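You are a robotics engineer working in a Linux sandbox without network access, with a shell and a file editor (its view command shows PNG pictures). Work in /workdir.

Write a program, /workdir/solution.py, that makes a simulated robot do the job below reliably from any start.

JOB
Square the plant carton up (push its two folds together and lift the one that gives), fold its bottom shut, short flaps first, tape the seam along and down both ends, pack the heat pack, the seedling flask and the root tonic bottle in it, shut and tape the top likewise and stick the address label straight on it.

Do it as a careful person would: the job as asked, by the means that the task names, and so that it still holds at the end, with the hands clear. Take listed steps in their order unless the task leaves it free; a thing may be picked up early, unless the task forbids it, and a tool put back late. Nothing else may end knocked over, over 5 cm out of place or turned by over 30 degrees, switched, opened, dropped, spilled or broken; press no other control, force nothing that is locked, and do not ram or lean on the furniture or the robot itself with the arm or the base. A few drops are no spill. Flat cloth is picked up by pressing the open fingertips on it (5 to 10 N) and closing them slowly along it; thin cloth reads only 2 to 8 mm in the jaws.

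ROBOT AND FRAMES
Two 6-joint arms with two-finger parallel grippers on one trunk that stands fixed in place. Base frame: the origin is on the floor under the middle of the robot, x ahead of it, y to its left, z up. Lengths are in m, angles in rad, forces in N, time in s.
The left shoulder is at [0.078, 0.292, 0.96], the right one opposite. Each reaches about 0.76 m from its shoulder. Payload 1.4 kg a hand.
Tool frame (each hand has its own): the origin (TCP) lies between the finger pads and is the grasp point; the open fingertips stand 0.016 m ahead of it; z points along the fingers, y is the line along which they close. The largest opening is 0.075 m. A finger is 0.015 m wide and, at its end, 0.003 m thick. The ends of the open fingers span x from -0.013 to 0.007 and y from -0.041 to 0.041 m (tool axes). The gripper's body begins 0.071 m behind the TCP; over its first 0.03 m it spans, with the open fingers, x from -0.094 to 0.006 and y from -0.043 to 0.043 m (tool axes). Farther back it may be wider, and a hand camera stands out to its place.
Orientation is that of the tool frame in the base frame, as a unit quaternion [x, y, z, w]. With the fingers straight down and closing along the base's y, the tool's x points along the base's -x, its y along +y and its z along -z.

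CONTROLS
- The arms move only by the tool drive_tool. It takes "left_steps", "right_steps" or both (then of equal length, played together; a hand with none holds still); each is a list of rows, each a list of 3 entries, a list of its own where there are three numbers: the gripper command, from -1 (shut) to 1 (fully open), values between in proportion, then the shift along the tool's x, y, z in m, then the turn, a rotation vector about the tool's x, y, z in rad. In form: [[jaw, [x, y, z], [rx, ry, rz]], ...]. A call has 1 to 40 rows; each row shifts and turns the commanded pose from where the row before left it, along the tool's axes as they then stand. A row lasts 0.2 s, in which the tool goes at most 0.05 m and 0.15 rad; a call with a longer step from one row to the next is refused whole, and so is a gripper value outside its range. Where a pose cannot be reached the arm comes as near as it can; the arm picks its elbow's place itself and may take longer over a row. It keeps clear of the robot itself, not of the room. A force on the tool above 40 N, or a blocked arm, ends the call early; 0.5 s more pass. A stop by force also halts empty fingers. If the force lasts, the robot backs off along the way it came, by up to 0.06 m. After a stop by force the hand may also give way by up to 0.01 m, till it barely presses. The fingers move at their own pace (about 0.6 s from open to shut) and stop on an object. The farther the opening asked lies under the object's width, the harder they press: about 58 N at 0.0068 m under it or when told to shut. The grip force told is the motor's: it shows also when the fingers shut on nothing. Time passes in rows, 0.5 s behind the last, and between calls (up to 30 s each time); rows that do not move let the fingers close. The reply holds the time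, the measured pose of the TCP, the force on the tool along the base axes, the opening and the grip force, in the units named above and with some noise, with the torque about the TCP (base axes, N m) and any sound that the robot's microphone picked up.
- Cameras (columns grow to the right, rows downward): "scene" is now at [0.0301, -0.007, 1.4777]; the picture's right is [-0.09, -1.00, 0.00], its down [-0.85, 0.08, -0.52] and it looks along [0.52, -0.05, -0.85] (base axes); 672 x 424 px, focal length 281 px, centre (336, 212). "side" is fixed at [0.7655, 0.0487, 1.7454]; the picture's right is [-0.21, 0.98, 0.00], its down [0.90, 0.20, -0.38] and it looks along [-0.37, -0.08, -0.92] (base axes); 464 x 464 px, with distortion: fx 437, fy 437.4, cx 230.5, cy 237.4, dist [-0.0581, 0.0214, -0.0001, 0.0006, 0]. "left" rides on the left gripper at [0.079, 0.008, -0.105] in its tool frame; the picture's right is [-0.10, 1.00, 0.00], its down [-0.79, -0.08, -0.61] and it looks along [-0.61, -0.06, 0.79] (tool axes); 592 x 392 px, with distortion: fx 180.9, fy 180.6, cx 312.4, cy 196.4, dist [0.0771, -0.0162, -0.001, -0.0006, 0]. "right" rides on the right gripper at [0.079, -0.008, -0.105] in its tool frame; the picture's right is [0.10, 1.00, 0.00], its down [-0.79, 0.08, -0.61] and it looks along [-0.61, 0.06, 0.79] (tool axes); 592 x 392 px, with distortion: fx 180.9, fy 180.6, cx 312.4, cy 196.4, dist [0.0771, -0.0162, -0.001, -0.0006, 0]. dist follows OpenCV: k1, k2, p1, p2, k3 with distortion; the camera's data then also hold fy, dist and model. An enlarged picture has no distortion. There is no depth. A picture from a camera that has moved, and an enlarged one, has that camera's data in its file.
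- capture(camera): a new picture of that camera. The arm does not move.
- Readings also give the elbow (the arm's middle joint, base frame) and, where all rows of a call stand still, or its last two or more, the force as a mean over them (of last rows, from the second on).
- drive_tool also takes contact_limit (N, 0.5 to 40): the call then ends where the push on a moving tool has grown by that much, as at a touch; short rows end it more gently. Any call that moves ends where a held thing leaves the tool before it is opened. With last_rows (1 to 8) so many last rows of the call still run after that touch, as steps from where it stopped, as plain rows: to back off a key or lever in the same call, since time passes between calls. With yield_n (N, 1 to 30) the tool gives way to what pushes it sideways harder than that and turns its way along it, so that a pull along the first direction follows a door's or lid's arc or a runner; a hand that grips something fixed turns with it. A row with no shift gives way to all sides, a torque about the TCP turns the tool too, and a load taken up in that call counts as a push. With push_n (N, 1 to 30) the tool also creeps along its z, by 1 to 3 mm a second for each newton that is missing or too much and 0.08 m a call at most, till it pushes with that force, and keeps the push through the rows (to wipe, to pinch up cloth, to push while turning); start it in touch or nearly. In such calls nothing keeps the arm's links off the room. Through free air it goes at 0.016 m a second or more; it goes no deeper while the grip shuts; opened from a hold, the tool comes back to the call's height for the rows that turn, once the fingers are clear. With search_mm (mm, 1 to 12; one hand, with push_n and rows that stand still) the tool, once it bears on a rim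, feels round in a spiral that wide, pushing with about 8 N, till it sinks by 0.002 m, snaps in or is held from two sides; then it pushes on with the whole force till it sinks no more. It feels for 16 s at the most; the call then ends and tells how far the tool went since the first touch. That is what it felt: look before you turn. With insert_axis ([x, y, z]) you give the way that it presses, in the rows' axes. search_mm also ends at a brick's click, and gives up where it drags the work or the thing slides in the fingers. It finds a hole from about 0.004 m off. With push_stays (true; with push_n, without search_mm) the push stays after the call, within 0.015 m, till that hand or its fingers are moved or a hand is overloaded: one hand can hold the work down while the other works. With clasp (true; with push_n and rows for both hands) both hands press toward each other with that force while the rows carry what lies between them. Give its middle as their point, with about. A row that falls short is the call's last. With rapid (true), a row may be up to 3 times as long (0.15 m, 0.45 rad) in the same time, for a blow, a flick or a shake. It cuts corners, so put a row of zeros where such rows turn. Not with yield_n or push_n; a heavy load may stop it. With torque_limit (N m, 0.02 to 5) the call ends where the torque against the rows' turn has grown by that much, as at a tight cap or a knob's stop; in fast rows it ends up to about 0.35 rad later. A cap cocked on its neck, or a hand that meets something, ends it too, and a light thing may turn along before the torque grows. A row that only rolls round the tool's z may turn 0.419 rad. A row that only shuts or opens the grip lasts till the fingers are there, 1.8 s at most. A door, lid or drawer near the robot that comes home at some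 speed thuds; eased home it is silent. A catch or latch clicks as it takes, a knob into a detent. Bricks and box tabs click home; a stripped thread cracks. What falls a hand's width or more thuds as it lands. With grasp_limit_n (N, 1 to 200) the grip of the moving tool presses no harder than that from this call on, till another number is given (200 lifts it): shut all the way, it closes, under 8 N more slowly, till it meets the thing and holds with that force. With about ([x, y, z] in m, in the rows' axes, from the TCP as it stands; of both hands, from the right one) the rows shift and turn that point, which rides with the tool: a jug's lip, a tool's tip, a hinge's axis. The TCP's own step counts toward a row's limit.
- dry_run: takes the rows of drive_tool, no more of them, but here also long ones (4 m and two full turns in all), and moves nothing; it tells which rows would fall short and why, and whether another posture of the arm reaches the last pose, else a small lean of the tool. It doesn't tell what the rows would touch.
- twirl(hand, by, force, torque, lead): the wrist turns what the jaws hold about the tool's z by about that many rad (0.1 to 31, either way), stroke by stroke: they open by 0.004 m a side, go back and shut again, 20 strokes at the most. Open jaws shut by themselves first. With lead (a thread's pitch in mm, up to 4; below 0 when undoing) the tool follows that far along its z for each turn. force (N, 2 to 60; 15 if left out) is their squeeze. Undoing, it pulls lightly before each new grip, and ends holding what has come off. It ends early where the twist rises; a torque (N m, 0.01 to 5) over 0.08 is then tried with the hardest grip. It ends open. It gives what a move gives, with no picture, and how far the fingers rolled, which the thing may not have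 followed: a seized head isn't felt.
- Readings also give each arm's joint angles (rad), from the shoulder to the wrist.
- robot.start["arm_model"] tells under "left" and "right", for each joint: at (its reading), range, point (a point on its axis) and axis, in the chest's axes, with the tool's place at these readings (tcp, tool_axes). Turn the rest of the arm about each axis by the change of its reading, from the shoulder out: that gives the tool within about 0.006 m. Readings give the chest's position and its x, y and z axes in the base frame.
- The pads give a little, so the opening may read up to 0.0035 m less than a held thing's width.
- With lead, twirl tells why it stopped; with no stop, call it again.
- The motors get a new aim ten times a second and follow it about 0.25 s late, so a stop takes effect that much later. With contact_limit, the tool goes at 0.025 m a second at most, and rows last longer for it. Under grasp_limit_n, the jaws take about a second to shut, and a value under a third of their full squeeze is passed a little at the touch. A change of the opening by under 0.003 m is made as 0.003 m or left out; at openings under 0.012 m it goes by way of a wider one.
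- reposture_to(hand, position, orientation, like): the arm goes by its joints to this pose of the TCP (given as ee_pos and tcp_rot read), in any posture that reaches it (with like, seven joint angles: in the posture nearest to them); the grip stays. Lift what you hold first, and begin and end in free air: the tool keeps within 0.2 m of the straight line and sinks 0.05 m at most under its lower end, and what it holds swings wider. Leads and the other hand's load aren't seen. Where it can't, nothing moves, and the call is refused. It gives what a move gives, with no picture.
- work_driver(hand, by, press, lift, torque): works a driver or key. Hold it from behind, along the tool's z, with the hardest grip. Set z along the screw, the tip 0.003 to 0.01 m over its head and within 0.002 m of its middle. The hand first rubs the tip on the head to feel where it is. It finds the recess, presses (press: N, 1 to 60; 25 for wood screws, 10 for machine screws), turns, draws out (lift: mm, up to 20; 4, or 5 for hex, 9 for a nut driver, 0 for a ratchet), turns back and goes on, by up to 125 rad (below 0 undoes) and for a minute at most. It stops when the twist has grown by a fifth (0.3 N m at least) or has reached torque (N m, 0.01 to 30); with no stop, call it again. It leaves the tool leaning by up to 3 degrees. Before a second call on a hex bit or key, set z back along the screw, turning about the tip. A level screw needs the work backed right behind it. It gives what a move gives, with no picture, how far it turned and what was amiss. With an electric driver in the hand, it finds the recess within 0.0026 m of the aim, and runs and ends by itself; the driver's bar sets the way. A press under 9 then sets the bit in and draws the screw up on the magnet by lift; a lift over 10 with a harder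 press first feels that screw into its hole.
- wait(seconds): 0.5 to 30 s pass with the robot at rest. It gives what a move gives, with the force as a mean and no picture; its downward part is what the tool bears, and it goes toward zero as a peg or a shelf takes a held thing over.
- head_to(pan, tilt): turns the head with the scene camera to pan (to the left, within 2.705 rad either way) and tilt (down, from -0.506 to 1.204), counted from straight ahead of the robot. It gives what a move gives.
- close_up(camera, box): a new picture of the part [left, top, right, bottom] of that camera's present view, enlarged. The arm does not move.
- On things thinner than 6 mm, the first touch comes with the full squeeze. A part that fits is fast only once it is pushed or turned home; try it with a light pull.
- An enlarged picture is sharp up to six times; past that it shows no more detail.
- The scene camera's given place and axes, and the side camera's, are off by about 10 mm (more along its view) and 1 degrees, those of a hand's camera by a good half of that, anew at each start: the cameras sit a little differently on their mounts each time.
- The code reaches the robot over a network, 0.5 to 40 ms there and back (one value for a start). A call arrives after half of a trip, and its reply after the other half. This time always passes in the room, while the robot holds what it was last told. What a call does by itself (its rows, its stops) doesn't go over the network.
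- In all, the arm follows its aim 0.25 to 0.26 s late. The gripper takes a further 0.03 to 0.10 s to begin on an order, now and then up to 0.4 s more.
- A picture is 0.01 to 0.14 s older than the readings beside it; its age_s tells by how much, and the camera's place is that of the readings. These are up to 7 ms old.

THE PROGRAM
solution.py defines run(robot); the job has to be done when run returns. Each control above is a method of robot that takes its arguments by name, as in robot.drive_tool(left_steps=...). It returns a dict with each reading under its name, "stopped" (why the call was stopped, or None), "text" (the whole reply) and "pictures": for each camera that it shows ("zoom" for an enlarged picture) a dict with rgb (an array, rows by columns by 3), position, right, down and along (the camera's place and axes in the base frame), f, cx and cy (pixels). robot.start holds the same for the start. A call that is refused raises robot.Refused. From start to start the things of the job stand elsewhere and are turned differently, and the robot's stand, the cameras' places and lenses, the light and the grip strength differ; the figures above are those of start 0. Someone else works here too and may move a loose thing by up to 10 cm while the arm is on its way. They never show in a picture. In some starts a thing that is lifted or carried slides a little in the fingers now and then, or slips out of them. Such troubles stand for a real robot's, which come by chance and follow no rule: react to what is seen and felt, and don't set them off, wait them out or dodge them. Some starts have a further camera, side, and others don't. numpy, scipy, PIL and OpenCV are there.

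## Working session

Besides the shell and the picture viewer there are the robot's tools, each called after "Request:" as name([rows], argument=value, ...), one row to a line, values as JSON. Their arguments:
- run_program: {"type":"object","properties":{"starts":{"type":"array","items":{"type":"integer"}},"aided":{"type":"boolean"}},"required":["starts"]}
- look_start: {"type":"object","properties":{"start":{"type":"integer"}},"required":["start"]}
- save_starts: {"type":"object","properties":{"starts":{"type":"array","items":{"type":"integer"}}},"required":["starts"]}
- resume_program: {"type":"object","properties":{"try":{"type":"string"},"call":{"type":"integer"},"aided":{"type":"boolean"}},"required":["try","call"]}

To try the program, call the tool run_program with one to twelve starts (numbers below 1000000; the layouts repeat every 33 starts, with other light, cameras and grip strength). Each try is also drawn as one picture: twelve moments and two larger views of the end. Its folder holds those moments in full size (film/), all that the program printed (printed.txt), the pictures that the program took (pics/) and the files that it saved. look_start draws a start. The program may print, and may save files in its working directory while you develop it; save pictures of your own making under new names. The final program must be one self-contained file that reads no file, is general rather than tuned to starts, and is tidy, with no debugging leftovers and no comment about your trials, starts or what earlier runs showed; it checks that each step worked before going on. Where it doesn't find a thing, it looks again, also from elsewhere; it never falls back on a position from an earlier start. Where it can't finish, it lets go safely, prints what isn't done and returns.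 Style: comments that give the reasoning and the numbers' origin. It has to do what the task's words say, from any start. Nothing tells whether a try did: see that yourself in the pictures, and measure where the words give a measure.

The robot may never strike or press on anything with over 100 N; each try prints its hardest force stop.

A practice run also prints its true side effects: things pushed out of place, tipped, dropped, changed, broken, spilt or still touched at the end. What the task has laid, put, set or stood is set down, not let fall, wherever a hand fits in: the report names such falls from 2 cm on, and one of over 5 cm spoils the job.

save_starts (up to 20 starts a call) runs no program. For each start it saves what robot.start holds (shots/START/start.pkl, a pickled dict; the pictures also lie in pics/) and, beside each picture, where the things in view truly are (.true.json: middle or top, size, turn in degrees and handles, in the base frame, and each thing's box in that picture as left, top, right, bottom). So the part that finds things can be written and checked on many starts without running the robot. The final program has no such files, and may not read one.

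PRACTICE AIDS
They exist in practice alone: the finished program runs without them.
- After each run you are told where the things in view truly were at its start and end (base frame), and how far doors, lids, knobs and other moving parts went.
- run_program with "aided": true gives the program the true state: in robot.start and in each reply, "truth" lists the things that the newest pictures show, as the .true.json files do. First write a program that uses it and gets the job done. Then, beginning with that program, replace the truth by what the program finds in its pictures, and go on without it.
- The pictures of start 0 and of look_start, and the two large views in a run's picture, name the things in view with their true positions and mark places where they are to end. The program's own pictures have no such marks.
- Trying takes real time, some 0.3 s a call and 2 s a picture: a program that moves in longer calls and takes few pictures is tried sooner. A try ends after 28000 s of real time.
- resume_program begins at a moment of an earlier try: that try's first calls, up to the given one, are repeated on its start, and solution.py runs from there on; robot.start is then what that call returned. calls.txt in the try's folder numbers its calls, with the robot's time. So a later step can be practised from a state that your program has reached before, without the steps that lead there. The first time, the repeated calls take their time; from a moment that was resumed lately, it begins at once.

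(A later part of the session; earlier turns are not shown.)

```bash
cd /workdir && cat src/h_i_turn.py; sed -n 1,85p src/f_carton.py
```

```text
# ------------------------------------------------------- turning the carton over

CLASP = 7               # N from each side: ten times what the carton's weight needs
CLASP_OPENINGS = (0.05, 0.035)          # on the end walls and on the long walls
LEVEL = 0.19            # sine of the fingers' slope: steeper than 15 degrees, their tips slide on an upright wall
TIP_CORNER = {1: vec(0.007, 0, TIP), -1: vec(-0.0065, 0, TIP)}       # on the camera's side and on the other; the pads grip there


def carton_way(carton, axis, xy, count):
    """The carton on its way up, a quarter turn over about this axis, and down at its new place with the axis square to the robot."""
    F, lift, way = level_frame(carton, axis), 0.02, []
    for s in np.linspace(0, 1, count):
        R = rot(UP, min(1, 2 * s) * (math.pi / 2 - heading_of(carton, axis))) @ rot(F[:3, 1], s ** 1.5 * math.pi / 2)
        way.append(Carton(R @ carton.T[:3, :3], F[:2, 3] + s * (np.asarray(xy) - F[:2, 3]), carton.angle, carton.flaps))
    top = max(c.T[2, 3] for c in way) + lift
    heights = np.interp(np.linspace(0, 1, count), (0, 0.4, 0.75, 1), (way[0].T[2, 3] + lift, top, top, way[-1].T[2, 3] + lift))
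    return [carton] + [c.moved(shifted(c.T, max(z - c.T[2, 3], lift) * UP)) for c, z in zip(way, heights)] + [way[-1]]


def clasp_way(hand, cartons, axis, pitch, x, z, inward, camera_in):
    """The hand's poses with both fingertips on the wall that faces along the axis, for each of these cartons.

    The hand swivels about the line between its fingertips, to point at least that far inward and to stay near level.
    """
    s, first, way = SIDE[hand], inv(cartons[0].T) @ level_frame(cartons[0], axis), []
    for c in cartons:
        T = c.T @ first
        slope = abs((T[:3, :3] @ rot(EY, pitch))[2, 0])
        a = max(inward, math.acos(LEVEL / max(slope, LEVEL)))
        way.append(T @ tip_pose(vec(x, s * (END, SIDE_WALL)[axis], z),
                                rot(EY, pitch) @ rot(UP, -s * a) @ frame(EX, -s * camera_in * UP), TIP_CORNER[camera_in]))
    return way


def clasp_holds(axis):
    """For each spot on the two walls, the holds there. Both hands must press at the same spot, or the carton spins.

    The two fingertips stand along the wall's length where they can: that keeps the soft tube from shearing.
    """
    if axis == 1:
        return [[(rad(pitch), -0.075, 0.028, rad(inward), camera_in) for camera_in in (-1, 1) for inward in (55, 50) for pitch in (20, 15, 10, 25)]]
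    return [[(rad(pitch), x, z, rad(inward), camera_in) for camera_in in (-1, 1) for inward in (60, 70, 80, 50)
             for pitch in (0, 15, -15, -30, -45) if abs(x) + 0.026 * math.sin(rad(abs(pitch))) < 0.048]
            for x, z in ((-0.03, 0.04), (-0.02, 0.025), (-0.038, 0.05))]


class Turning(Handling):
    """The carton is carried and turned between both hands, as it is too wide for one and too light to grip hard."""

    def plan_turn(self, axis, xy, carton):
        states, best = carton_way(carton, axis, xy, 5), (-1.0, None)
        for holds in clasp_holds(axis):
            i, k, room = self.best_ways({arm: [clasp_way(arm.hand, states, axis, *hold) for hold in holds] for arm in self.rig.arms},
                                        states, dict.fromkeys(self.rig.arms, CLASP_OPENINGS[axis]), 0.015)
            note("carry", i, k, room)
            if room > best[0]:
                best = (room, (holds[i], holds[k]))
            if room > 0.012:
                break
        return best

    def turn_carton(self, axis, xy):
        xy = self.spot(xy)
        _, holds = self.with_room(partial(self.plan_turn, axis, xy))
        arms, way = self.rig.arms, carton_way(self.carton, axis, xy, 25)
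        paths = {arm: clasp_way(arm.hand, way, axis, *hold) for arm, hold in zip(arms, holds)}
        outward = {arm: [SIDE[arm.hand] * level_frame(c, axis)[:3, 1] for c in way] for arm in arms}

        def go(steps, force, away=0.0):
            return self.rig.play({arm: [shifted(paths[arm][i], away * outward[arm][i]) for i in steps] for arm in arms},
                                 {arm: [-force * outward[arm][i] for i in steps] for arm in arms})

        for arm, hold in zip(arms, holds):
            arm.jaw, arm.push_at = jaw_for(CLASP_OPENINGS[axis]), TIP_CORNER[hold[-1]]
            self.travel(arm, shifted(paths[arm][0], 0.015 * outward[arm][0] + 0.02 * UP))
        self.check_carton()
        self.set_carton(self.carton, way[-1])
        go([0, 0], 0, 0.008)
        for arm in arms:
            arm.settle(0.002)
        go([0, 0], 0)
        go([0, 0], CLASP)
        if DEBUG: DEBUG("clasped")
        go(range(14), CLASP)
        if DEBUG: DEBUG("mid")
        go(range(14, len(way) - 1), CLASP)
        if DEBUG: DEBUG("turned")
        self.rig.move_both(*(shifted(paths[arm][-1], -0.002 * UP) for arm in arms), step=0.005, pushes=[arm.push for arm in arms])
        squeeze = sum((arm.aim - arm.read())[:3, 3] @ outward[arm][-1] for arm in arms)
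        note("squeeze", squeeze)
        if squeeze > 0.03:
            raise Mishap("the carton has slipped from between the hands")
        go([-1, -1], 0)
        go([-1, -1], 0, 0.02)
        self.set_carton(way[-1])


# ---------------------------------------------------------------- the carton

END, SIDE_WALL, RIM = LENGTH / 2 + BOARD, WIDTH / 2 + BOARD, HEIGHT / 2 + BOARD / 2     # outer half sizes when shut
TOP, BOTTOM = 1, -1
FRONT, RIGHT, BACK, LEFT = range(4)
LYING = np.column_stack([EY, UP, EX])       # the carton's axes as it lies at first, its bottom toward the robot


class Carton:
    """Four walls hinged into a loop, with a flap at each end of each.

    T is its middle: x along the long walls, y from the front wall to the back wall, z toward the top flaps.
    angle is 0 when flat and a right angle when square; flaps[end] holds how far each flap is folded in.
    """

    def __init__(self, R, xy, angle=math.pi / 2, flaps=None):
        self.angle = angle
        self.flaps = {TOP: np.zeros(4), BOTTOM: np.zeros(4)} if flaps is None else {e: f.copy() for e, f in flaps.items()}
        self.T = pose((*xy[:2], 0.0), R)
        self.T[2, 3] = TABLE - self.plates()[..., 2].min()

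    def hinges(self):
        """The four creases between the walls, from the left fold round by the front wall."""
        rise = WIDTH / 2 * vec(-math.cos(self.angle), math.sin(self.angle), 0)
        return np.array([s * LENGTH / 2 * EX + r * rise for s, r in ((1, -1), (-1, -1), (-1, 1), (1, 1))])

    def plates(self):
        """The eight corners of each wall and flap."""
        hinges, out = self.hinges(), []
        for i in range(4):
            a, b = hinges[i], hinges[(i + 1) % 4]
            along = unit(b - a)
            normal = vec(-along[1], along[0], 0)
            short = BOARD * (i % 2)                     # the short flaps hinge one board lower, and are longer
            ends = np.array([a, b]) + BOARD / 2 * normal
            out.append((ends, -(HEIGHT / 2 - short) * UP, (HEIGHT - 2 * short) * UP, normal))
            for end in (TOP, BOTTOM):
                c, s = math.cos(self.flaps[end][i]), math.sin(self.flaps[end][i])
                out.append((ends + 0.003 * np.array([along, -along]), end * (HEIGHT / 2 - short) * UP,
                            (FLAP + short) * (end * c * UP - s * normal), c * normal + end * s * UP))
        ends, start, reach, normal = (np.array(a) for a in zip(*out))
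        corner = (ends[:, :, None, None] + start[:, None, None, None] + vec(0, 1)[:, None, None] * reach[:, None, None, None]
                  + vec(-1, 1)[:, None] * BOARD / 2 * normal[:, None, None, None])
        return apply(self.T, corner.reshape(12, 8, 3))

    def gaps(self, balls, but=None):
        """Each ball's distance from the nearest wall or flap, leaving out the flap but (its wall and end)."""
        plates = self.plates()
        if but is not None:
            plates = np.delete(plates, 3 * but[0] + (1 if but[1] == TOP else 2), 0)
        axes = np.stack([plates[:, i] - plates[:, 0] for i in (4, 2, 1)], 1)
        size = np.linalg.norm(axes, axis=2)
        p = np.einsum("pij,pbj->pbi", axes / size[..., None], balls[:, :3] - plates.mean(1)[:, None])
        return np.linalg.norm(np.maximum(np.abs(p) - size[:, None] / 2, 0), axis=2).min(0) - balls[:, 3]

    def upper_end(self):
        return TOP if self.T[2, 2] > 0 else BOTTOM

    def moved(self, T):
        """The same carton with its middle at T, on the table or not."""
        other = copy.copy(self)
        other.T = T
        return other

    def changed(self, shift=(0, 0), turn=0.0, angle=0.0):
        return Carton(rot(UP, turn) @ self.T[:3, :3], self.T[:2, 3] + shift, self.angle + angle, self.flaps)

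    def hull(self):
        p = apply(inv(self.T), self.plates().reshape(-1, 3))
        return Thing(self.T @ pose((p.max(0) + p.min(0)) / 2), (p.max(0) - p.min(0)) / 2)

    def as_flat(self):
        """While it lies on its front wall: the frame that it would have if it fell flat."""
        R = self.T[:3, :3] @ LYING.T
        p = apply(self.T, self.hinges()[0]) - FLAT_HALF[1] * R[:, 1]
        return pose((*p[:2], TABLE), R)


def lying(C, angle):
    """The carton opened by angle from its flat place C."""
    return Carton(C[:3, :3] @ LYING, apply(C, (0, WIDTH / 2 * (1 - math.cos(angle)), 0)), angle)
```

```bash
cd /workdir && cat mj | head -60; time ./mj -s4 "-kwith room" $(seq 0 32) 2>&1 | grep -v "take_gun\|nudge_heat" | cut -c1-260
```

```text
#!/usr/bin/env python3
"""./mj [-v] [-sN] starts... : the job (its first N steps) on the mock"""
import os
os.environ['OMP_NUM_THREADS']='1'
import sys,time
exec(open('/workdir/tools.py').read())
cv2.setNumThreads(1)
V='-v' in sys.argv;N=next((int(a[2:]) for a in sys.argv if a.startswith('-s')),99)
K=next((a[2:].split(',') for a in sys.argv if a.startswith('-k')),[])
def one(s):
    w=mock(s);t0=time.time();out=[];im=None
    for n,(step,fn,ok) in enumerate(w.steps()[:N]):
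        WARN.clear();NOTES.clear();err=''
        try:
            fn();w.look_round()
            if not ok(): err=' NOT OK'
        except Failed as e: err=' FAILED '+str(e)+' @'+'>'.join(f.name for f in traceback.extract_tb(e.__traceback__)[1:])
        except Exception as e: err=' EXC '+traceback.format_exc()[-300:]
        for k in list(WARN):
            if k[0].startswith('pin_lower') and 'told' in k[1] and WARN[k]>-0.008 or k[1].endswith('told far') and WARN[k]>-0.16 or k[1]=='told arms' and WARN[k]>0.02: del WARN[k]
        ks=[x for x in NOTES if x.split()[0] in K]
        if WARN or err or V or ks: out.append('   %s: %s%s %s'%(step,warns(),err,' | '.join(ks))+(''.join('\n        '+x for x in NOTES if not x.startswith('steer')) if V else ''))
        if n<2: im=draw(w,str(s))
        if err: break
    return '%d (%.0fs)'%(s,time.time()-t0)+'\n'.join(out),im
if __name__=='__main__':
    from multiprocessing import Pool
    S=[int(a) for a in sys.argv[1:] if a[0]!='-'] or range(33);ims=[]
    for s in S: layout(s)
    with Pool(2) as p:
        for r,im in p.imap(one,S): print(r,flush=True);ims.append(im)
    tile(ims,5,330)
   square the carton up: overbend left own 0.019; bend_walls left own 0.018 
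   square the carton up: overbend left own 0.019; bend_walls left own 0.018 
   square the carton up: overbend left own 0.020; bend_walls left own 0.018 
   square the carton up: overbend left own 0.019; bend_walls left own 0.018 
   square the carton up: overbend left own 0.019; bend_walls left own 0.018 
   square the carton up: bend_walls told arms 0.020 
   square the carton up: overbend left own 0.019; bend_walls left own 0.018 
   square the carton up: overbend left own 0.019; bend_walls left own 0.018 
   square the carton up: bend_walls told arms 0.017 
   stand it bottom up: go left margin 0.022 
   square the carton up: overbend left own 0.019; bend_walls left own 0.018 
   stand it bottom up: go right told margin 0.005; go right margin -0.022; look_round right told margin 0.005; look_round right margin -0.009 
   make room: set_down left flask 0.002 
   square the carton up: overbend left own 0.019; bend_walls left own 0.018 
   square the carton up: overbend left own 0.019; bend_walls left own 0.018 
   square the carton up: overbend left own 0.019; bend_walls left own 0.018 
   stand it bottom up: go left told margin 0.005; go left margin -0.022; look_round left told margin 0.005; look_round left margin -0.009 
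   square the carton up: overbend left own 0.019; bend_walls right margin 0.022; bend_walls left own 0.018 
   make room: take left leaflet -0.001 
   square the carton up: overbend left own 0.019; bend_walls left own 0.018 
   stand it bottom up: go left told margin 0.005; go left margin -0.022; look_round left told margin 0.005; look_round left margin -0.009 
   stand it bottom up: go left told margin 0.005; go right told margin 0.005; go left margin -0.022; go right margin -0.022; look_round left told margin 0.005; look_round left margin -0.009; look_round right told margin 0.005; look_round right margin -0.009 
   square the carton up: overbend left own 0.019; bend_walls left own 0.018 
   stand it bottom up: go left told margin 0.005; go left margin -0.022; look_round left told margin 0.005; look_round left margin -0.008 
   square the carton up: overbend left own 0.019; bend_walls left own 0.018 
   square the carton up: overbend left own 0.020; bend_walls left own 0.018 
   square the carton up: overbend left own 0.019; bend_walls left own 0.018 
   square the carton up: overbend left own 0.019; bend_walls left own 0.018 
   square the carton up: overbend left own 0.019; bend_walls left own 0.018 
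   stand it bottom up: go right feeder 0.000 
   square the carton up: overbend left own 0.019; bend_walls left own 0.018 
   square the carton up: overbend left own 0.019; bend_walls left own 0.018 
   square the carton up: overbend left own 0.019; bend_walls left own 0.018 
   square the carton up: overbend left own 0.019; bend_walls left own 0.018 
   square the carton up: overbend left own 0.019; bend_walls left own 0.018 
   stand it bottom up: go right feeder 0.000 
   square the carton up: overbend left own 0.019; bend_walls left own 0.018 
   stand it bottom up: go left flask 0.002 
   square the carton up: overbend left own 0.019; bend_walls left own 0.018 
   stand it bottom up: go right told margin 0.005; go right margin -0.022; look_round right told margin 0.005; look_round right margin -0.009 
real	2m45.087s
user	5m15.971s
sys	0m3.283s
```

```bash
cd /workdir && sed -i "s/return '%d (%.0fs)'%(s,time.time()-t0)+'\\\\n'.join(out),im/return '\\\\n'.join('%d%s'%(s,o) for o in out+[' (%.0fs)'%(time.time()-t0)]),im/" mj && grep -n "return '" mj && ./mj -s4 -kwith,flat $(seq 0 32) > /tmp/m.txt 2>&1; grep -E "with room.*\[" /tmp/m.txt | sed -E 's/: .*(flat \[[^]]*\] \[[^]]*\]) \| with/: \1 with/' | cut -c1-200; grep -E "square the" /tmp/m.txt | sed -E 's/^([0-9]+).*flat \[[^]]*\] (\[[^]]*\]) \| with room ([-0-9.]*).*/\1 \2 \3;/' | tr '\n' ' '; echo; grep "stand it" /tmp/m.txt | sed -E 's/^([0-9]+).*with room ([-0-9.]*).*/\1:\2/' | tr '\n' ' '
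```

```text
25:    return '\n'.join('%d%s'%(s,o) for o in out+[' (%.0fs)'%(time.time()-t0)]),im
6   square the carton up: bend_walls told arms 0.020 flat [0.484 0.137 0.105] [0.505 0.127 0.05 ] | flat [0.505 0.127 0.05 ] [0.505 0.127 0.05 ] | flat now [0.505 0.127 0.05 ] [0.505 0.127 0.05 ] | wi
9   square the carton up: bend_walls told arms 0.017 flat [ 0.509  0.064 -0.175] [0.506 0.146 0.05 ] | flat [0.506 0.146 0.05 ] [0.506 0.146 0.05 ] | flat now [0.506 0.146 0.05 ] [0.506 0.146 0.05 ] |
18   square the carton up:  flat [ 0.462  0.055 -0.175] [0.505 0.122 0.05 ] | flat [0.505 0.122 0.05 ] [0.505 0.122 0.05 ] | flat now [0.505 0.122 0.05 ] [0.505 0.122 0.05 ] | with room 0.004 0.01 [0.
0   square the carton up: overbend left own 0.019; bend_walls left own 0.018 flat [ 0.415 -0.03   0.209] [0.505 0.037 0.05 ] | flat [0.505 0.037 0.05 ] [0.505 0.037 0.05 ] | flat now [0.505 0.037 0.05 ] [0.505 0.037 0.05 ] | with room 0.015 0.017 None 1   square the carton up: overbend left own 0.019; bend_walls left own 0.018 flat [ 0.48  -0.039  0.   ] [0.505 0.026 0.05 ] | flat [0.505 0.026 0.05 ] [0.505 0.026 0.05 ] | flat now [0.505 0.026 0.05 ] [0.505 0.026 0.05 ] | with room 0.015 0.017 None 2   square the carton up: overbend left own 0.020; bend_walls left own 0.018 flat [ 0.38   0.058 -0.105] [0.505 0.036 0.045] | flat [0.505 0.036 0.045] [0.505 0.036 0.045] | flat now [0.505 0.036 0.045] [0.505 0.036 0.045] | with room 0.012 0.014 None 3   square the carton up: overbend left own 0.019; bend_walls left own 0.018 flat [ 0.472 -0.003  0.576] [0.505 0.052 0.05 ] | flat [0.505 0.052 0.05 ] [0.505 0.052 0.05 ] | flat now [0.505 0.052 0.05 ] [0.505 0.052 0.05 ] | with room 0.013 0.015 None 4   square the carton up:  flat [ 0.513 -0.01   0.122] [ 0.513 -0.     0.05 ] | flat now [ 0.513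 -0.01   0.122] [ 0.513 -0.01   0.122] | with room 0.014 0.016 None 5   square the carton up: overbend left own 0.019; bend_walls left own 0.018 flat [0.436 0.077 0.332] [0.505 0.097 0.05 ] | flat [0.505 0.097 0.05 ] [0.505 0.097 0.05 ] | flat now [0.505 0.097 0.05 ] [0.505 0.097 0.05 ] | with room 0.011 0.013 None 6   square the carton up: bend_walls told arms 0.020 flat [0.484 0.137 0.105] [0.505 0.127 0.05 ] | flat [0.505 0.127 0.05 ] [0.505 0.127 0.05 ] | flat now [0.505 0.127 0.05 ] [0.505 0.127 0.05 ] | with room -0.001 0.01 [0.504 0.059] 7   square the carton up: overbend left own 0.019; bend_walls left own 0.018 flat [ 0.414 -0.031 -0.105] [ 0.505 -0.001  0.05 ] | flat [ 0.505 -0.001  0.05 ] [ 0.505 -0.001  0.05 ] | flat now [ 0.505 -0.001  0.05 ] [ 0.505 -0.001  0.05 ] | with room 0.015 0.017 None 8   square the carton up: overbend left own 0.019; bend_walls left own 0.018 flat [0.421 0.08  0.035] [0.505 0.037 0.05 ] | flat [0.505 0.037 0.05 ] [0.505 0.037 0.05 ] | flat now [0.505 0.037 0.05 ] [0.505 0.037 0.05 ] | with room 0.011 0.013 None 9   square the carton up: bend_walls told arms 0.017 flat [ 0.509  0.064 -0.175] [0.506 0.146 0.05 ] | flat [0.506 0.146 0.05 ] [0.506 0.146 0.05 ] | flat now [0.506 0.146 0.05 ] [0.506 0.146 0.05 ] | with room -0.02 0.01 [0.53  0.065] 10   square the carton up: overbend left own 0.019; bend_walls left own 0.018 flat [0.468 0.055 0.017] [0.505 0.077 0.05 ] | flat [0.505 0.077 0.05 ] [0.505 0.077 0.05 ] | flat now [0.505 0.077 0.05 ] [0.505 0.077 0.05 ] | with room 0.011 0.013 None 11   square the carton up:  flat [0.526 0.095 0.   ] [0.513 0.048 0.05 ] | flat [0.513 0.048 0.05 ] [0.513 0.048 0.05 ] | flat now [0.513 0.048 0.05 ] [0.513 0.048 0.05 ] | with room 0.012 0.014 None 12   square the carton up: overbend left own 0.019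; bend_walls left own 0.018 flat [ 0.48  -0.054  0.14 ] [0.505 0.018 0.05 ] | flat [0.505 0.018 0.05 ] [0.505 0.018 0.05 ] | flat now [0.505 0.018 0.05 ] [0.505 0.018 0.05 ] | with room 0.015 0.017 None 13   square the carton up: overbend left own 0.019; bend_walls left own 0.018 flat [ 0.488 -0.024  0.   ] [0.505 0.019 0.05 ] | flat [0.505 0.019 0.05 ] [0.505 0.019 0.05 ] | flat now [0.505 0.019 0.05 ] [0.505 0.019 0.05 ] | with room 0.015 0.017 None 14   square the carton up: overbend left own 0.019; bend_walls left own 0.018 flat [0.471 0.131 0.035] [0.505 0.063 0.05 ] | flat [0.505 0.063 0.05 ] [0.505 0.063 0.05 ] | flat now [0.505 0.063 0.05 ] [0.505 0.063 0.05 ] | with room 0.015 0.017 None 15   square the carton up:  flat [0.526 0.045 0.   ] [0.513 0.    0.05 ] | flat [0.513 0.    0.05 ] [0.513 0.    0.05 ] | flat now [0.513 0.    0.05 ] [0.513 0.    0.05 ] | with room 0.011 0.013 None 16   square the carton up: overbend left own 0.019; bend_walls right margin 0.022; bend_walls left own 0.018 flat [ 0.401  0.072 -0.087] [0.505 0.122 0.05 ] | flat [0.505 0.122 0.05 ] [0.505 0.122 0.05 ] | flat now [0.505 0.122 0.05 ] [0.505 0.122 0.05 ] | with room 0.011 0.013 None 17   square the carton up: overbend left own 0.019; bend_walls left own 0.018 flat [ 0.473 -0.025  0.07 ] [ 0.505 -0.     0.05 ] | flat [ 0.505 -0.     0.05 ] [ 0.505 -0.     0.05 ] | flat now [ 0.505 -0.     0.05 ] [ 0.505 -0.     0.05 ] | with room 0.011 0.013 None 18   square the carton up:  flat [ 0.462  0.055 -0.175] [0.505 0.122 0.05 ] | flat [0.505 0.122 0.05 ] [0.505 0.122 0.05 ] | flat now [0.505 0.122 0.05 ] [0.505 0.122 0.05 ] | with room 0.004 0.01 [0.504 0.02 ] 19   square the carton up: overbend left own 0.019; bend_walls left own 0.018 flat [0.497 0.004 0.454] [ 0.505 -0.001  0.05 ] | flat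 [ 0.505 -0.001  0.05 ] [ 0.505 -0.001  0.05 ] | flat now [ 0.505 -0.001  0.05 ] [ 0.505 -0.001  0.05 ] | with room 0.015 0.017 None 20   square the carton up: overbend left own 0.019; bend_walls left own 0.018 flat [ 0.392 -0.012  0.   ] [0.505 0.046 0.05 ] | flat [0.505 0.046 0.05 ] [0.505 0.046 0.05 ] | flat now [0.505 0.046 0.05 ] [0.505 0.046 0.05 ] | with room 0.015 0.017 None 21   square the carton up: overbend left own 0.020; bend_walls left own 0.018 flat [ 0.423  0.028 -0.052] [0.505 0.08  0.048] | flat [0.505 0.08  0.048] [0.505 0.08  0.048] | flat now [0.505 0.08  0.048] [0.505 0.08  0.048] | with room 0.015 0.017 None 22   square the carton up: overbend left own 0.019; bend_walls left own 0.018 flat [ 0.476 -0.055  0.   ] [0.505 0.    0.05 ] | flat [0.505 0.    0.05 ] [0.505 0.    0.05 ] | flat now [0.505 0.    0.05 ] [0.505 0.    0.05 ] | with room 0.015 0.017 None 23   square the carton up: overbend left own 0.019; bend_walls left own 0.018 flat [ 0.494 -0.009  0.087] [0.505 0.001 0.05 ] | flat [0.505 0.001 0.05 ] [0.505 0.001 0.05 ] | flat now [0.505 0.001 0.05 ] [0.505 0.001 0.05 ] | with room 0.015 0.017 None 24   square the carton up: overbend left own 0.019; bend_walls left own 0.018 flat [ 0.476 -0.005  0.   ] [0.505 0.    0.05 ] | flat [0.505 0.    0.05 ] [0.505 0.    0.05 ] | flat now [0.505 0.    0.05 ] [0.505 0.    0.05 ] | with room 0.012 0.014 None 25   square the carton up: overbend left own 0.019; bend_walls left own 0.018 flat [ 0.411 -0.087 -0.157] [0.505 0.001 0.05 ] | flat [0.505 0.001 0.05 ] [0.505 0.001 0.05 ] | flat now [0.505 0.001 0.05 ] [0.505 0.001 0.05 ] | with room 0.015 0.017 None 26   square the carton up: overbend left own 0.019; bend_walls left own 0.018 flat [0.458 0.087 0.017] [0.505 0.064 0.05 ] | flat [0.505 0.064 0.05 ]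 [0.505 0.064 0.05 ] | flat now [0.505 0.064 0.05 ] [0.505 0.064 0.05 ] | with room 0.015 0.017 None 27   square the carton up: overbend left own 0.019; bend_walls left own 0.018 flat [ 0.436 -0.05  -0.227] [ 0.505 -0.     0.05 ] | flat [ 0.505 -0.     0.05 ] [ 0.505 -0.     0.05 ] | flat now [ 0.505 -0.     0.05 ] [ 0.505 -0.     0.05 ] | with room 0.015 0.017 None 28   square the carton up: overbend left own 0.019; bend_walls left own 0.018 flat [ 0.41   0.038 -0.314] [0.505 0.068 0.05 ] | flat [0.505 0.068 0.05 ] [0.505 0.068 0.05 ] | flat now [0.505 0.068 0.05 ] [0.505 0.068 0.05 ] | with room 0.011 0.013 None 29   square the carton up: overbend left own 0.019; bend_walls left own 0.018 flat [ 0.476 -0.005  0.   ] [0.505 0.    0.05 ] | flat [0.505 0.    0.05 ] [0.505 0.    0.05 ] | flat now [0.505 0.    0.05 ] [0.505 0.    0.05 ] | with room 0.012 0.014 None 30   square the carton up: overbend left own 0.019; bend_walls left own 0.018 flat [ 0.486 -0.018 -0.087] [0.505 0.062 0.05 ] | flat [0.505 0.062 0.05 ] [0.505 0.062 0.05 ] | flat now [0.505 0.062 0.05 ] [0.505 0.062 0.05 ] | with room 0.008 0.01 None 31   square the carton up:  flat [ 0.517 -0.019 -0.332] [ 0.515 -0.002  0.05 ] | flat [ 0.515 -0.002  0.05 ] [ 0.515 -0.002  0.05 ] | flat now [ 0.515 -0.002  0.05 ] [ 0.515 -0.002  0.05 ] | with room 0.015 0.017 None 32   square the carton up: overbend left own 0.019; bend_walls left own 0.018 flat [ 0.491  0.067 -0.227] [0.505 0.074 0.05 ] | flat [0.505 0.074 0.05 ] [0.505 0.074 0.05 ] | flat now [0.505 0.074 0.05 ] [0.505 0.074 0.05 ] | with room 0.014 0.016 None 
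0:0.012 1:0.015 2:0.012 3:0.014 4:0.014 5:0.011 6:0.011 7:0.015 8:0.011 9:0.01 10:0.011 11:0.012 12:0.015 13:0.015 14:0.015 15:0.011 16:0.011 17:0.011 18:0.01 19:0.014 20:0.015 21:0.015 22:0.015 23:0.015 24:0.012 25:0.015 26:0.015 27:0.015 28:0.011 29:0.012 30:0.007 31:0.015 32:0.015 
```

```bash
cd /workdir && cat src/dev.py | sed -n 1,97p | cut -c1-200; grep -n "def tip_pose\|def pointing\|def frame\|def through\|def line\|def lean_in\|def hand_balls" -A7 src/[a-d]*.py | cut -d- -f3- | cut -c1-170
```

```text
import pickle, sys, time as _time
np.set_printoptions(precision=4,suppress=True,linewidth=170)
_LOG=open('log.txt','w')
_REC=[]
_N0=0
_STATE=None
def ncall(): return _N0+len(_REC)
def log(*a):
    print(*a,file=_LOG); _LOG.flush()
_call=Rig.call
def _c(self,name,**args):
    r=_call(self,name,**args)
    _REC.append(dict(n=ncall()+1,name=name,args=args,aim={a.hand:a.aim for a in self.arms},told={a.hand:a.told for a in self.arms},r={k:v for k,v in r.items() if k!='pictures'},last={k:v for k,v in se
        pics={c:{a:b for a,b in p.items() if a!='rgb'} for c,p in r['pictures'].items()}))
    if r['stopped'] or 'out of reach' in r['text']:
        log('  !! call',ncall(),name,r['stopped'],[l for l in r['text'].split('\n') if 'reach' in l])
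    return r
Rig.call=_c
def st(tag,*arms,C=None,at=None):
    for a in arms or _W.rig.arms:
        M=a.read();p=apply(M,a.push_at if at is None else at)
        log('[%d]'%ncall(),tag,a.hand[0],'tip',(p if C is None else apply(inv(C),p)).round(4),'m-a',((M[:3,3]-a.aim[:3,3])*1000).round(0),'a%.1f'%math.degrees(apart(M,a.aim)[1]),'F',a.force(),'op %.4f
def truth(rig,keys=None):
    for r in _REC[::-1]:
        if 'truth' in r['r']: return {t['name']:t for t in r['r']['truth']}
    return {t['name']:t for t in rig.robot.start['truth']}
def tr(rig,tag=''):
    t=truth(rig)
    c=t.get('plant carton',{})
    log('   T',tag,c.get('centre'),c.get('yaw'),c.get('tilt'),{''.join(x[0] for x in k.split()[2:]).replace('bbf','Kb').replace('btf','Kt').replace('fbf','Fb').replace('ftf','Ft').replace('lbf','Lb').
def dump():
    pickle.dump(_REC,open('rec.pkl','wb'))
def zoom_at(rig,cam,p,half,name=None):
    if cam not in _W.eyes.wide: _W.eyes.wide[cam]=View(rig.picture(cam))
    v=_W.eyes.wide[cam] if cam=='side' else _W.eyes.lens(cam)
    u=v.project(np.array(p));r=v.f[0]*half/apply(inv(v.T),p)[2];rx=r*v.size[0]/v.size[1]
    pic=rig.picture(cam,[max(0,u[0]-rx),max(0,u[1]-r),min(v.size[0],u[0]+rx),min(v.size[1],u[1]+r)])
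    if name: cv2.imwrite(name+'.png',pic['rgb'][:,:,::-1])
    return pic
def snap(rig,name,p=(0.42,0.03,0.82),half=0.22,cams=('scene','side')):
    ims=[]
    for cam in cams:
        try:
            if cam in HANDS: im=rig.picture(cam)['rgb']
            else: im=zoom_at(rig,cam,p,half)['rgb']
        except Exception as e:
            log('snap',cam,e); continue
        ims.append(cv2.resize(im,(im.shape[1]*424//im.shape[0],424),interpolation=cv2.INTER_AREA))
    im=np.hstack(ims)[:,:,::-1].copy()
    cv2.putText(im,name+' [%d]'%ncall(),(5,18),0,0.6,(0,255,255),2)
    cv2.imwrite('s_%03d_%s.png'%(ncall(),name),im)
def note(*a): log('[%d]'%ncall(),*a)
_FT=find_thing;_NV=[0]
def find_thing(view,name,region,yaws=None):
    r=_FT(view,name,region,yaws)
    if (r[1]<0.75 or view.f[0]<200) and _NV[0]<40:
        _NV[0]+=1;t=truth(_W.rig) if aided(_W) else {}
        pickle.dump((view.__dict__,name,region,r,_W.places.get(name),t),open('v_%03d_%s.pkl'%(ncall(),name[:4]),'wb'))
    return r
class W: pass
import io
class _P(pickle.Pickler):
    def persistent_id(self,o):
        if o is _W.rig.robot: return 'robot'
        if isinstance(o,type) and globals().get(o.__name__) is o and o.__name__ in _OWN: return 'c:'+o.__name__
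        if isinstance(o,np.ndarray) and o.ndim==3 and o.dtype==np.uint8: return 'img'
def _load(b,robot):
    class U(pickle.Unpickler):
        def persistent_load(self,k): return robot if k=='robot' else None if k=='img' else globals()[k[2:]]
    return U(io.BytesIO(b)).load()
def ckpt(w,name):
    reply=w.rig.reply;w.rig.reply={k:v for k,v in reply.items() if k not in('pictures','arm_model','truth','text')}
    f=io.BytesIO();_P(f,4).dump(w.__dict__);w.rig.reply=reply
    pickle.dump((ncall(),f.getvalue()),open('ck_%s.pkl'%name,'wb'))
    log('CKPT',name,ncall())
_OWN=('Carton','Thing','Room','Rig','Arm','Eyes','View','Job')
def run(robot):
    global _N0
    w=Job.__new__(Job) if 'Job' in globals() else W()
    if _STATE:
        _N0,b=pickle.loads(_STATE);w.__dict__.update(_load(b,robot))
        if 'left_ee_pos' in robot.start: w.rig.reply=robot.start
    elif 'Job' in globals(): w.__init__(robot)
    else:
        w.rig=Rig(robot); w.eyes=Eyes(w.rig)
    global _W; _W=w
    try: main(w)
    except Exception:
        import traceback; log(traceback.format_exc()); print('EXC',traceback.format_exc().strip().split(chr(10))[-1][:100])
    finally: dump()
_NAMES={'heat pack':'heat pack','seedling flask':'flask','root tonic bottle':'bottle','address label':'label','green tape gun':'gun'}
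def aided(w): return 'truth' in w.rig.robot.start or any('truth' in r['r'] for r in _REC)
def tt(w):
    if not aided(w): return
    t=truth(w.rig);tr(w.rig)
    log('   I',' '.join('%s %s y%.0f t%.0f;'%(n,np.round(t[k]['handles'][0] if n=='gun' else t[k]['centre'],3).tolist(),t[k]['yaw'],t[k].get('tilt',0)) for k,n in _NAMES.items() if k in t))
src/a_kin.py:65:def frame(z, y):
    """Tool axes with the fingers along z, closing as nearly as may be along y."""
    z = unit(z)
    y = unit(y - z * np.dot(y, z))
    return np.column_stack([np.cross(y, z), y, z])


def blend(A, B, s):

src/b_rig.py:25:def line(A, B, step=0.03, turn=0.12):
    """Poses from A (left out) to B, no more than step (m) and turn (rad) apart."""
    d, a = apart(A, B)
    n = max(1, math.ceil(max(d / step, a / turn) - 1e-6))
    return [blend(A, B, (i + 1) / n) for i in range(n)]


src/b_rig.py:32:def through(A, ways, step=0.03, turn=0.12):
    out = []
    for B in ways:
        out += line(A, B, step, turn)
        A = B
    return out



src/d_room.py:11:def hand_balls(opening):
    """Balls (x, y, z, radius) in the tool frame that stand for the gripper."""
    balls = [(x, s * (opening / 2 + y), z, 0.0) for z, x0, x1, thick in FINGER for s in (-1, 1) for y in (0, thick)
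             for x in np.linspace(x0, x1, 2 + int((x1 - x0) / 0.03))]
    balls += [(x, y, -0.077, 0.010) for x in (-0.085, -0.057, -0.028, 0.0) for y in (-0.035, -0.012, 0.012, 0.035)]
    balls += [(-0.044, 0, z, 0.031) for z in (-0.10, -0.125)] + [(-0.08, 0, -0.098, 0.014)]
    balls += [(x, 0, -0.122, 0.008) for x in (-0.005, 0.012, 0.029, 0.046, 0.063)] + [(0.087, 0, -0.117, 0.021)]
    return np.array(balls)

src/d_room.py:90:def tip_pose(point, R, at=(0.002, 0.0, TIP)):
    """The tool pose with axes R whose point at (the shut fingertips, unless given) lies at point."""
    return pose(point - R @ np.asarray(at, float), R)


src/d_room.py:95:def pointing(heading, slope, roll):
    """Tool axes with the fingers toward heading and down by slope; at roll 0 the camera is on top."""
    return rot(UP, heading) @ rot(EY, slope) @ frame(EX, -EY) @ rot(UP, roll)


src/d_room.py:100:def lean_in(arm, T, point=None):
    """T, tipped about point, or its own origin, toward the arm's shoulder by as little as brings it well within reach."""
    point = T[:3, 3] if point is None else point
    axis = np.cross(point - (BASE_X, SIDE[arm.hand] * BASE_Y, 0), UP)
    tipped = (turned(T, point, axis, a) for a in np.radians(np.arange(0, 42, 2)))
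    return next((P for P in tipped if arm.margin(P) > 0.1), T)
```

```bash
cd /workdir && sed -n 1,242p src/b_rig.py | cut -c1-190
```

```text
# ------------------------------------------------------------------- motion

HANDS = ("left", "right")
OPEN, SHUT = 1.0, -1.0
MAX_OPENING = 0.075
TIP = 0.016                                 # the fingertips' place along the tool's z
STIFFNESS = vec(80, 80, 80, 12, 12, 12)     # N m per rad: each joint's torque over its lag, from the readings
LAG = vec(0.004, 0.011, 0.009, 0.010, 0.010, 0.008)     # rad by which friction holds each joint back
MOST_GIVE = vec(0.105, 0.32)                # m and rad: a tool that stands farther short of its command counts as blocked


class Failed(Exception):
    """A step did not work."""


class Mishap(Failed):
    """A step did not work, but may do so when it is tried again from a new look."""


def jaw_for(width):
    return float(np.clip(2 * width / MAX_OPENING - 1, -1, 1))


def line(A, B, step=0.03, turn=0.12):
    """Poses from A (left out) to B, no more than step (m) and turn (rad) apart."""
    d, a = apart(A, B)
    n = max(1, math.ceil(max(d / step, a / turn) - 1e-6))
    return [blend(A, B, (i + 1) / n) for i in range(n)]


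def through(A, ways, step=0.03, turn=0.12):
    out = []
    for B in ways:
        out += line(A, B, step, turn)
        A = B
    return out


class Arm:
    """One arm, steered by true tool poses in the base frame.

    The motors' readings differ from true poses by the joints' zero offsets and a shift of the whole arm.
    The joints are soft springs with friction, so the command is the aim plus what each joint will lag by:
    its friction, the load's weight and the push that is wanted.
    """

    def __init__(self, rig, hand):
        self.rig, self.hand = rig, hand
        self.offset, self.shift = np.zeros(6), np.zeros(3)
        self.jaw = jaw_for(self.opening())
        self.weight, self.weight_at = 0.0, np.zeros(3)
        self.push_at = vec(0, 0, TIP)       # where in the tool frame a push acts
        self.load = None                    # the name of what the jaws hold
        self.told, self.told_is_sure = self.motor_pose(), True
        self.restart()

    def restart(self):
        """Aim at where the arm is, with no push, as at the start and after a stop."""
        self.aim = self.read()
        self.lead, self.trim = np.zeros(6), np.zeros(6)
        self.push = np.zeros(3)

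    def confirm_told(self):
        """In free air: give the commanded pose outright, for after a stop it is only known roughly."""
        if not self.told_is_sure:
            self.rig.call("reposture_to", hand=self.hand, position=self.told[:3, 3].tolist(),
                          orientation=Rotation.from_matrix(self.told[:3, :3]).as_quat().tolist())
            self.told_is_sure = True

    def motor_pose(self):
        reply = self.rig.reply
        return pose(reply[self.hand + "_ee_pos"], Rotation.from_quat(reply[self.hand + "_tcp_rot"]).as_matrix())

    def joints(self):
        return ik(self.hand, self.motor_pose())[0]

    def tool_at(self, q):
        return shifted(fk(self.hand, q + self.offset), self.shift)

    def read(self):
        return self.tool_at(self.joints())

    def solve(self, T):
        """The motors' angles for a true pose, and their margin to the joints' ends."""
        q, margin = ik(self.hand, shifted(T, -self.shift), self.offset)
        return q - self.offset, margin

    def margin(self, T):
        return self.solve(T)[1]

    def set_offset(self, offset, shift):
        q = self.solve(self.aim)[0]
        self.offset, self.shift = offset, shift
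        self.aim = self.tool_at(q)

    def opening(self):
        return self.rig.reply[self.hand + "_opening"]

    def force(self):
        return np.array(self.rig.reply[self.hand + "_contact_force"])

    def command(self, T, push):
        """Take T as the next aim; returns the motor pose to ask for."""
        q = self.solve(T)[0]
        change = q - self.solve(self.aim)[0]
        self.aim = T
        self.lead = np.clip(self.lead + 10 * change, -LAG, LAG)
        self.trim = self.trim * math.exp(-np.linalg.norm(change) / 0.5)     # a trim holds near its posture only
        tool, points, axes = chain(self.hand, q + self.offset)
        moment = (np.cross(apply(tool, self.push_at) - points, push)
                  + np.cross(apply(tool, self.weight_at) - points, self.weight * UP))
        give = np.sum(axes * moment, 1) / STIFFNESS
        give /= max(1.0, *(apart(tool, fk(self.hand, q + self.offset + give)) / MOST_GIVE))
        q = q + self.lead + self.trim + give
        return fk(self.hand, np.clip(q, Q_LOW + 0.005, Q_HIGH - 0.005))

    def move(self, *ways, step=0.03, turn=0.12, push=None, **options):
        """Along straight lines; the push (N, base axes) changes evenly to the one given, or to none."""
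        return self.rig.play({self: through(self.aim, ways, step, turn)}, {self: push}, **options)

    def move_by(self, d, **options):
        return self.move(shifted(self.aim, d), **options)

    def arc(self, T, start=None):
        """The path to T that is straight in the joints; unlike a straight line it never leaves their range."""
        a, b = self.solve(self.aim if start is None else start)[0], self.solve(T)[0]
        fine = [self.tool_at(a + (b - a) * s) for s in np.linspace(0, 1, 21)]
        worst = np.max([apart(A, B) for A, B in zip(fine, fine[1:])], axis=0)
        n = max(1, math.ceil(20 * max(worst[0] / 0.035, worst[1] / 0.11)))
        return [self.tool_at(a + (b - a) * (i + 1) / n) for i in range(n)]

    def swing(self, T):
        return self.rig.play({self: self.arc(T)})

    def grip(self, jaw, force=None):
        self.jaw = jaw
        options = {} if force is None else {"grasp_limit_n": force}
        self.rig.play({self: [self.aim]}, {self: self.push}, **options)
        return self.opening()

    def settle(self, tolerance=0.001, tries=4):
        """In free air: trim each joint until the tool reads its aim."""
        for _ in range(tries):
            d, a = apart(self.read(), self.aim)
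            if d < tolerance and a < 12 * tolerance:
                break
            error = self.solve(self.aim)[0] - self.joints()
            off = np.abs(error) > tolerance * vec(1, 1, 1, 2, 2, 5)
            self.lead = np.where(off, 0.8 * LAG * np.sign(error), self.lead)
            self.trim = np.clip(self.trim + np.where(off, error, 0) * 0.9, -0.1, 0.1)
            aim = self.aim
            try:
                self.rig.play({self: [aim]}, {self: self.push})
            except Mishap as stop:      # a loaded arm that hardly moves can pass for blocked
                if "blocked" not in str(stop):
                    raise
                self.told = self.command(aim, self.push)
                self.confirm_told()
                break


class Rig:
    """The robot with its two arms and its last readings."""

    def __init__(self, robot):
        self.robot = robot
        self.reply = robot.start
        self.left, self.right = self.arms = [Arm(self, hand) for hand in HANDS]

    def arm(self, hand):
        return self.left if hand == "left" else self.right

    def call(self, name, **args):
        reply = getattr(self.robot, name)(**args)
        if "left_ee_pos" in reply:
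            self.reply = reply
        return reply

    def play(self, paths, pushes=None, **options):
        """Run each arm's poses, one a row, side by side; a push is one force to change to, or one for each row."""
        n, commands = max(len(p) for p in paths.values()), {}
        for arm, path in paths.items():
            push = (pushes or {}).get(arm)
            push = np.zeros(3) if push is None else np.asarray(push, float)
            pushed = push if push.ndim == 2 else np.linspace(arm.push, push, n + 1)[1:]
            commands[arm] = [arm.command(path[min(i, len(path) - 1)], pushed[i]) for i in range(n)]
            arm.push = pushed[-1]
        try:
            while n:
                done = self.drive(commands, options)
                commands, n = {arm: c[done:] for arm, c in commands.items()}, n - done
        except Mishap:
            for arm in paths:
                arm.restart()
            raise

    def drive(self, commands, options):
        """Send as many of these motor poses as one call takes, and return how many are behind us.

        drive_tool's rows count from the commanded pose, which the robot does not tell, so it is tracked here.
        """
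        poses, ends = {arm: [arm.told] for arm in commands}, []
        for goals in zip(*commands.values()):
            parts = max(len(line(p[-1], T, 0.048, 0.145)) for p, T in zip(poses.values(), goals))
            if ends and ends[-1] + parts > 40:
                break
            for p, T in zip(poses.values(), goals):
                p += [blend(p[-1], T, (k + 1) / parts) for k in range(parts)]
            ends.append(len(p) - 1)
        reply = self.call("drive_tool", **options, **{
            arm.hand + "_steps": [[arm.jaw, D[:3, 3].tolist(), rotvec(D[:3, :3]).tolist()] for D in map(np.matmul, map(inv, p), p[1:])]
            for arm, p in poses.items()})
        # A stop ends the call, and so does a row that falls short.
        stop = re.match(r"stopped in row (\d+) \((left|right)", reply["stopped"] or "")
        short = {hand: (int(row), float(d), float(a)) for hand, row, d, a in re.findall(
            r"(left|right) hand out of reach.*?row (\d+).*?short by ([\d.]+) m and ([\d.]+) rad", reply["text"])}
        row = int(stop[1]) if stop else min((s[0] for s in short.values()), default=ends[-1])
        for arm, p in poses.items():
            arm.told = arm.motor_pose() if reply["stopped"] else p[row]
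            if arm.hand in short and not reply["stopped"]:
                d, a = apart(p[row - 1], p[row])
                back = short[arm.hand][1] / d if d > 0.2 * a else short[arm.hand][2] / max(a, 1e-6)
                arm.told = blend(p[row], p[row - 1], min(1.0, back))
            arm.told_is_sure &= not (reply["stopped"] or short)
        # Fingers that merely lose touch with something count as having lost a held thing, too.
        if reply["stopped"] and not (stop and "held thing" in reply["stopped"] and self.arm(stop[2]).load is None):
            raise Mishap(reply["stopped"])
        if any(d > 0.015 or a > 0.08 for _, d, a in short.values()):
            raise Mishap("an arm was held back short of its aim")
        return max(1, sum(end <= row for end in ends))

    def move_both(self, left, right, step=0.03, turn=0.12, pushes=(None, None), **options):
        goals = dict(zip(self.arms, (left, right)))
        n = max(len(line(arm.aim, T, step, turn)) for arm, T in goals.items())
        return self.play({arm: [blend(arm.aim, T, (i + 1) / n) for i in range(n)] for arm, T in goals.items()},
                         dict(zip(self.arms, pushes)), **options)

    def picture(self, camera, box=None):
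        if box is None:
            return self.call("capture", camera=camera)["pictures"][camera]
        return self.call("close_up", camera=camera, box=[int(round(v)) for v in box])["pictures"]["zoom"]
```

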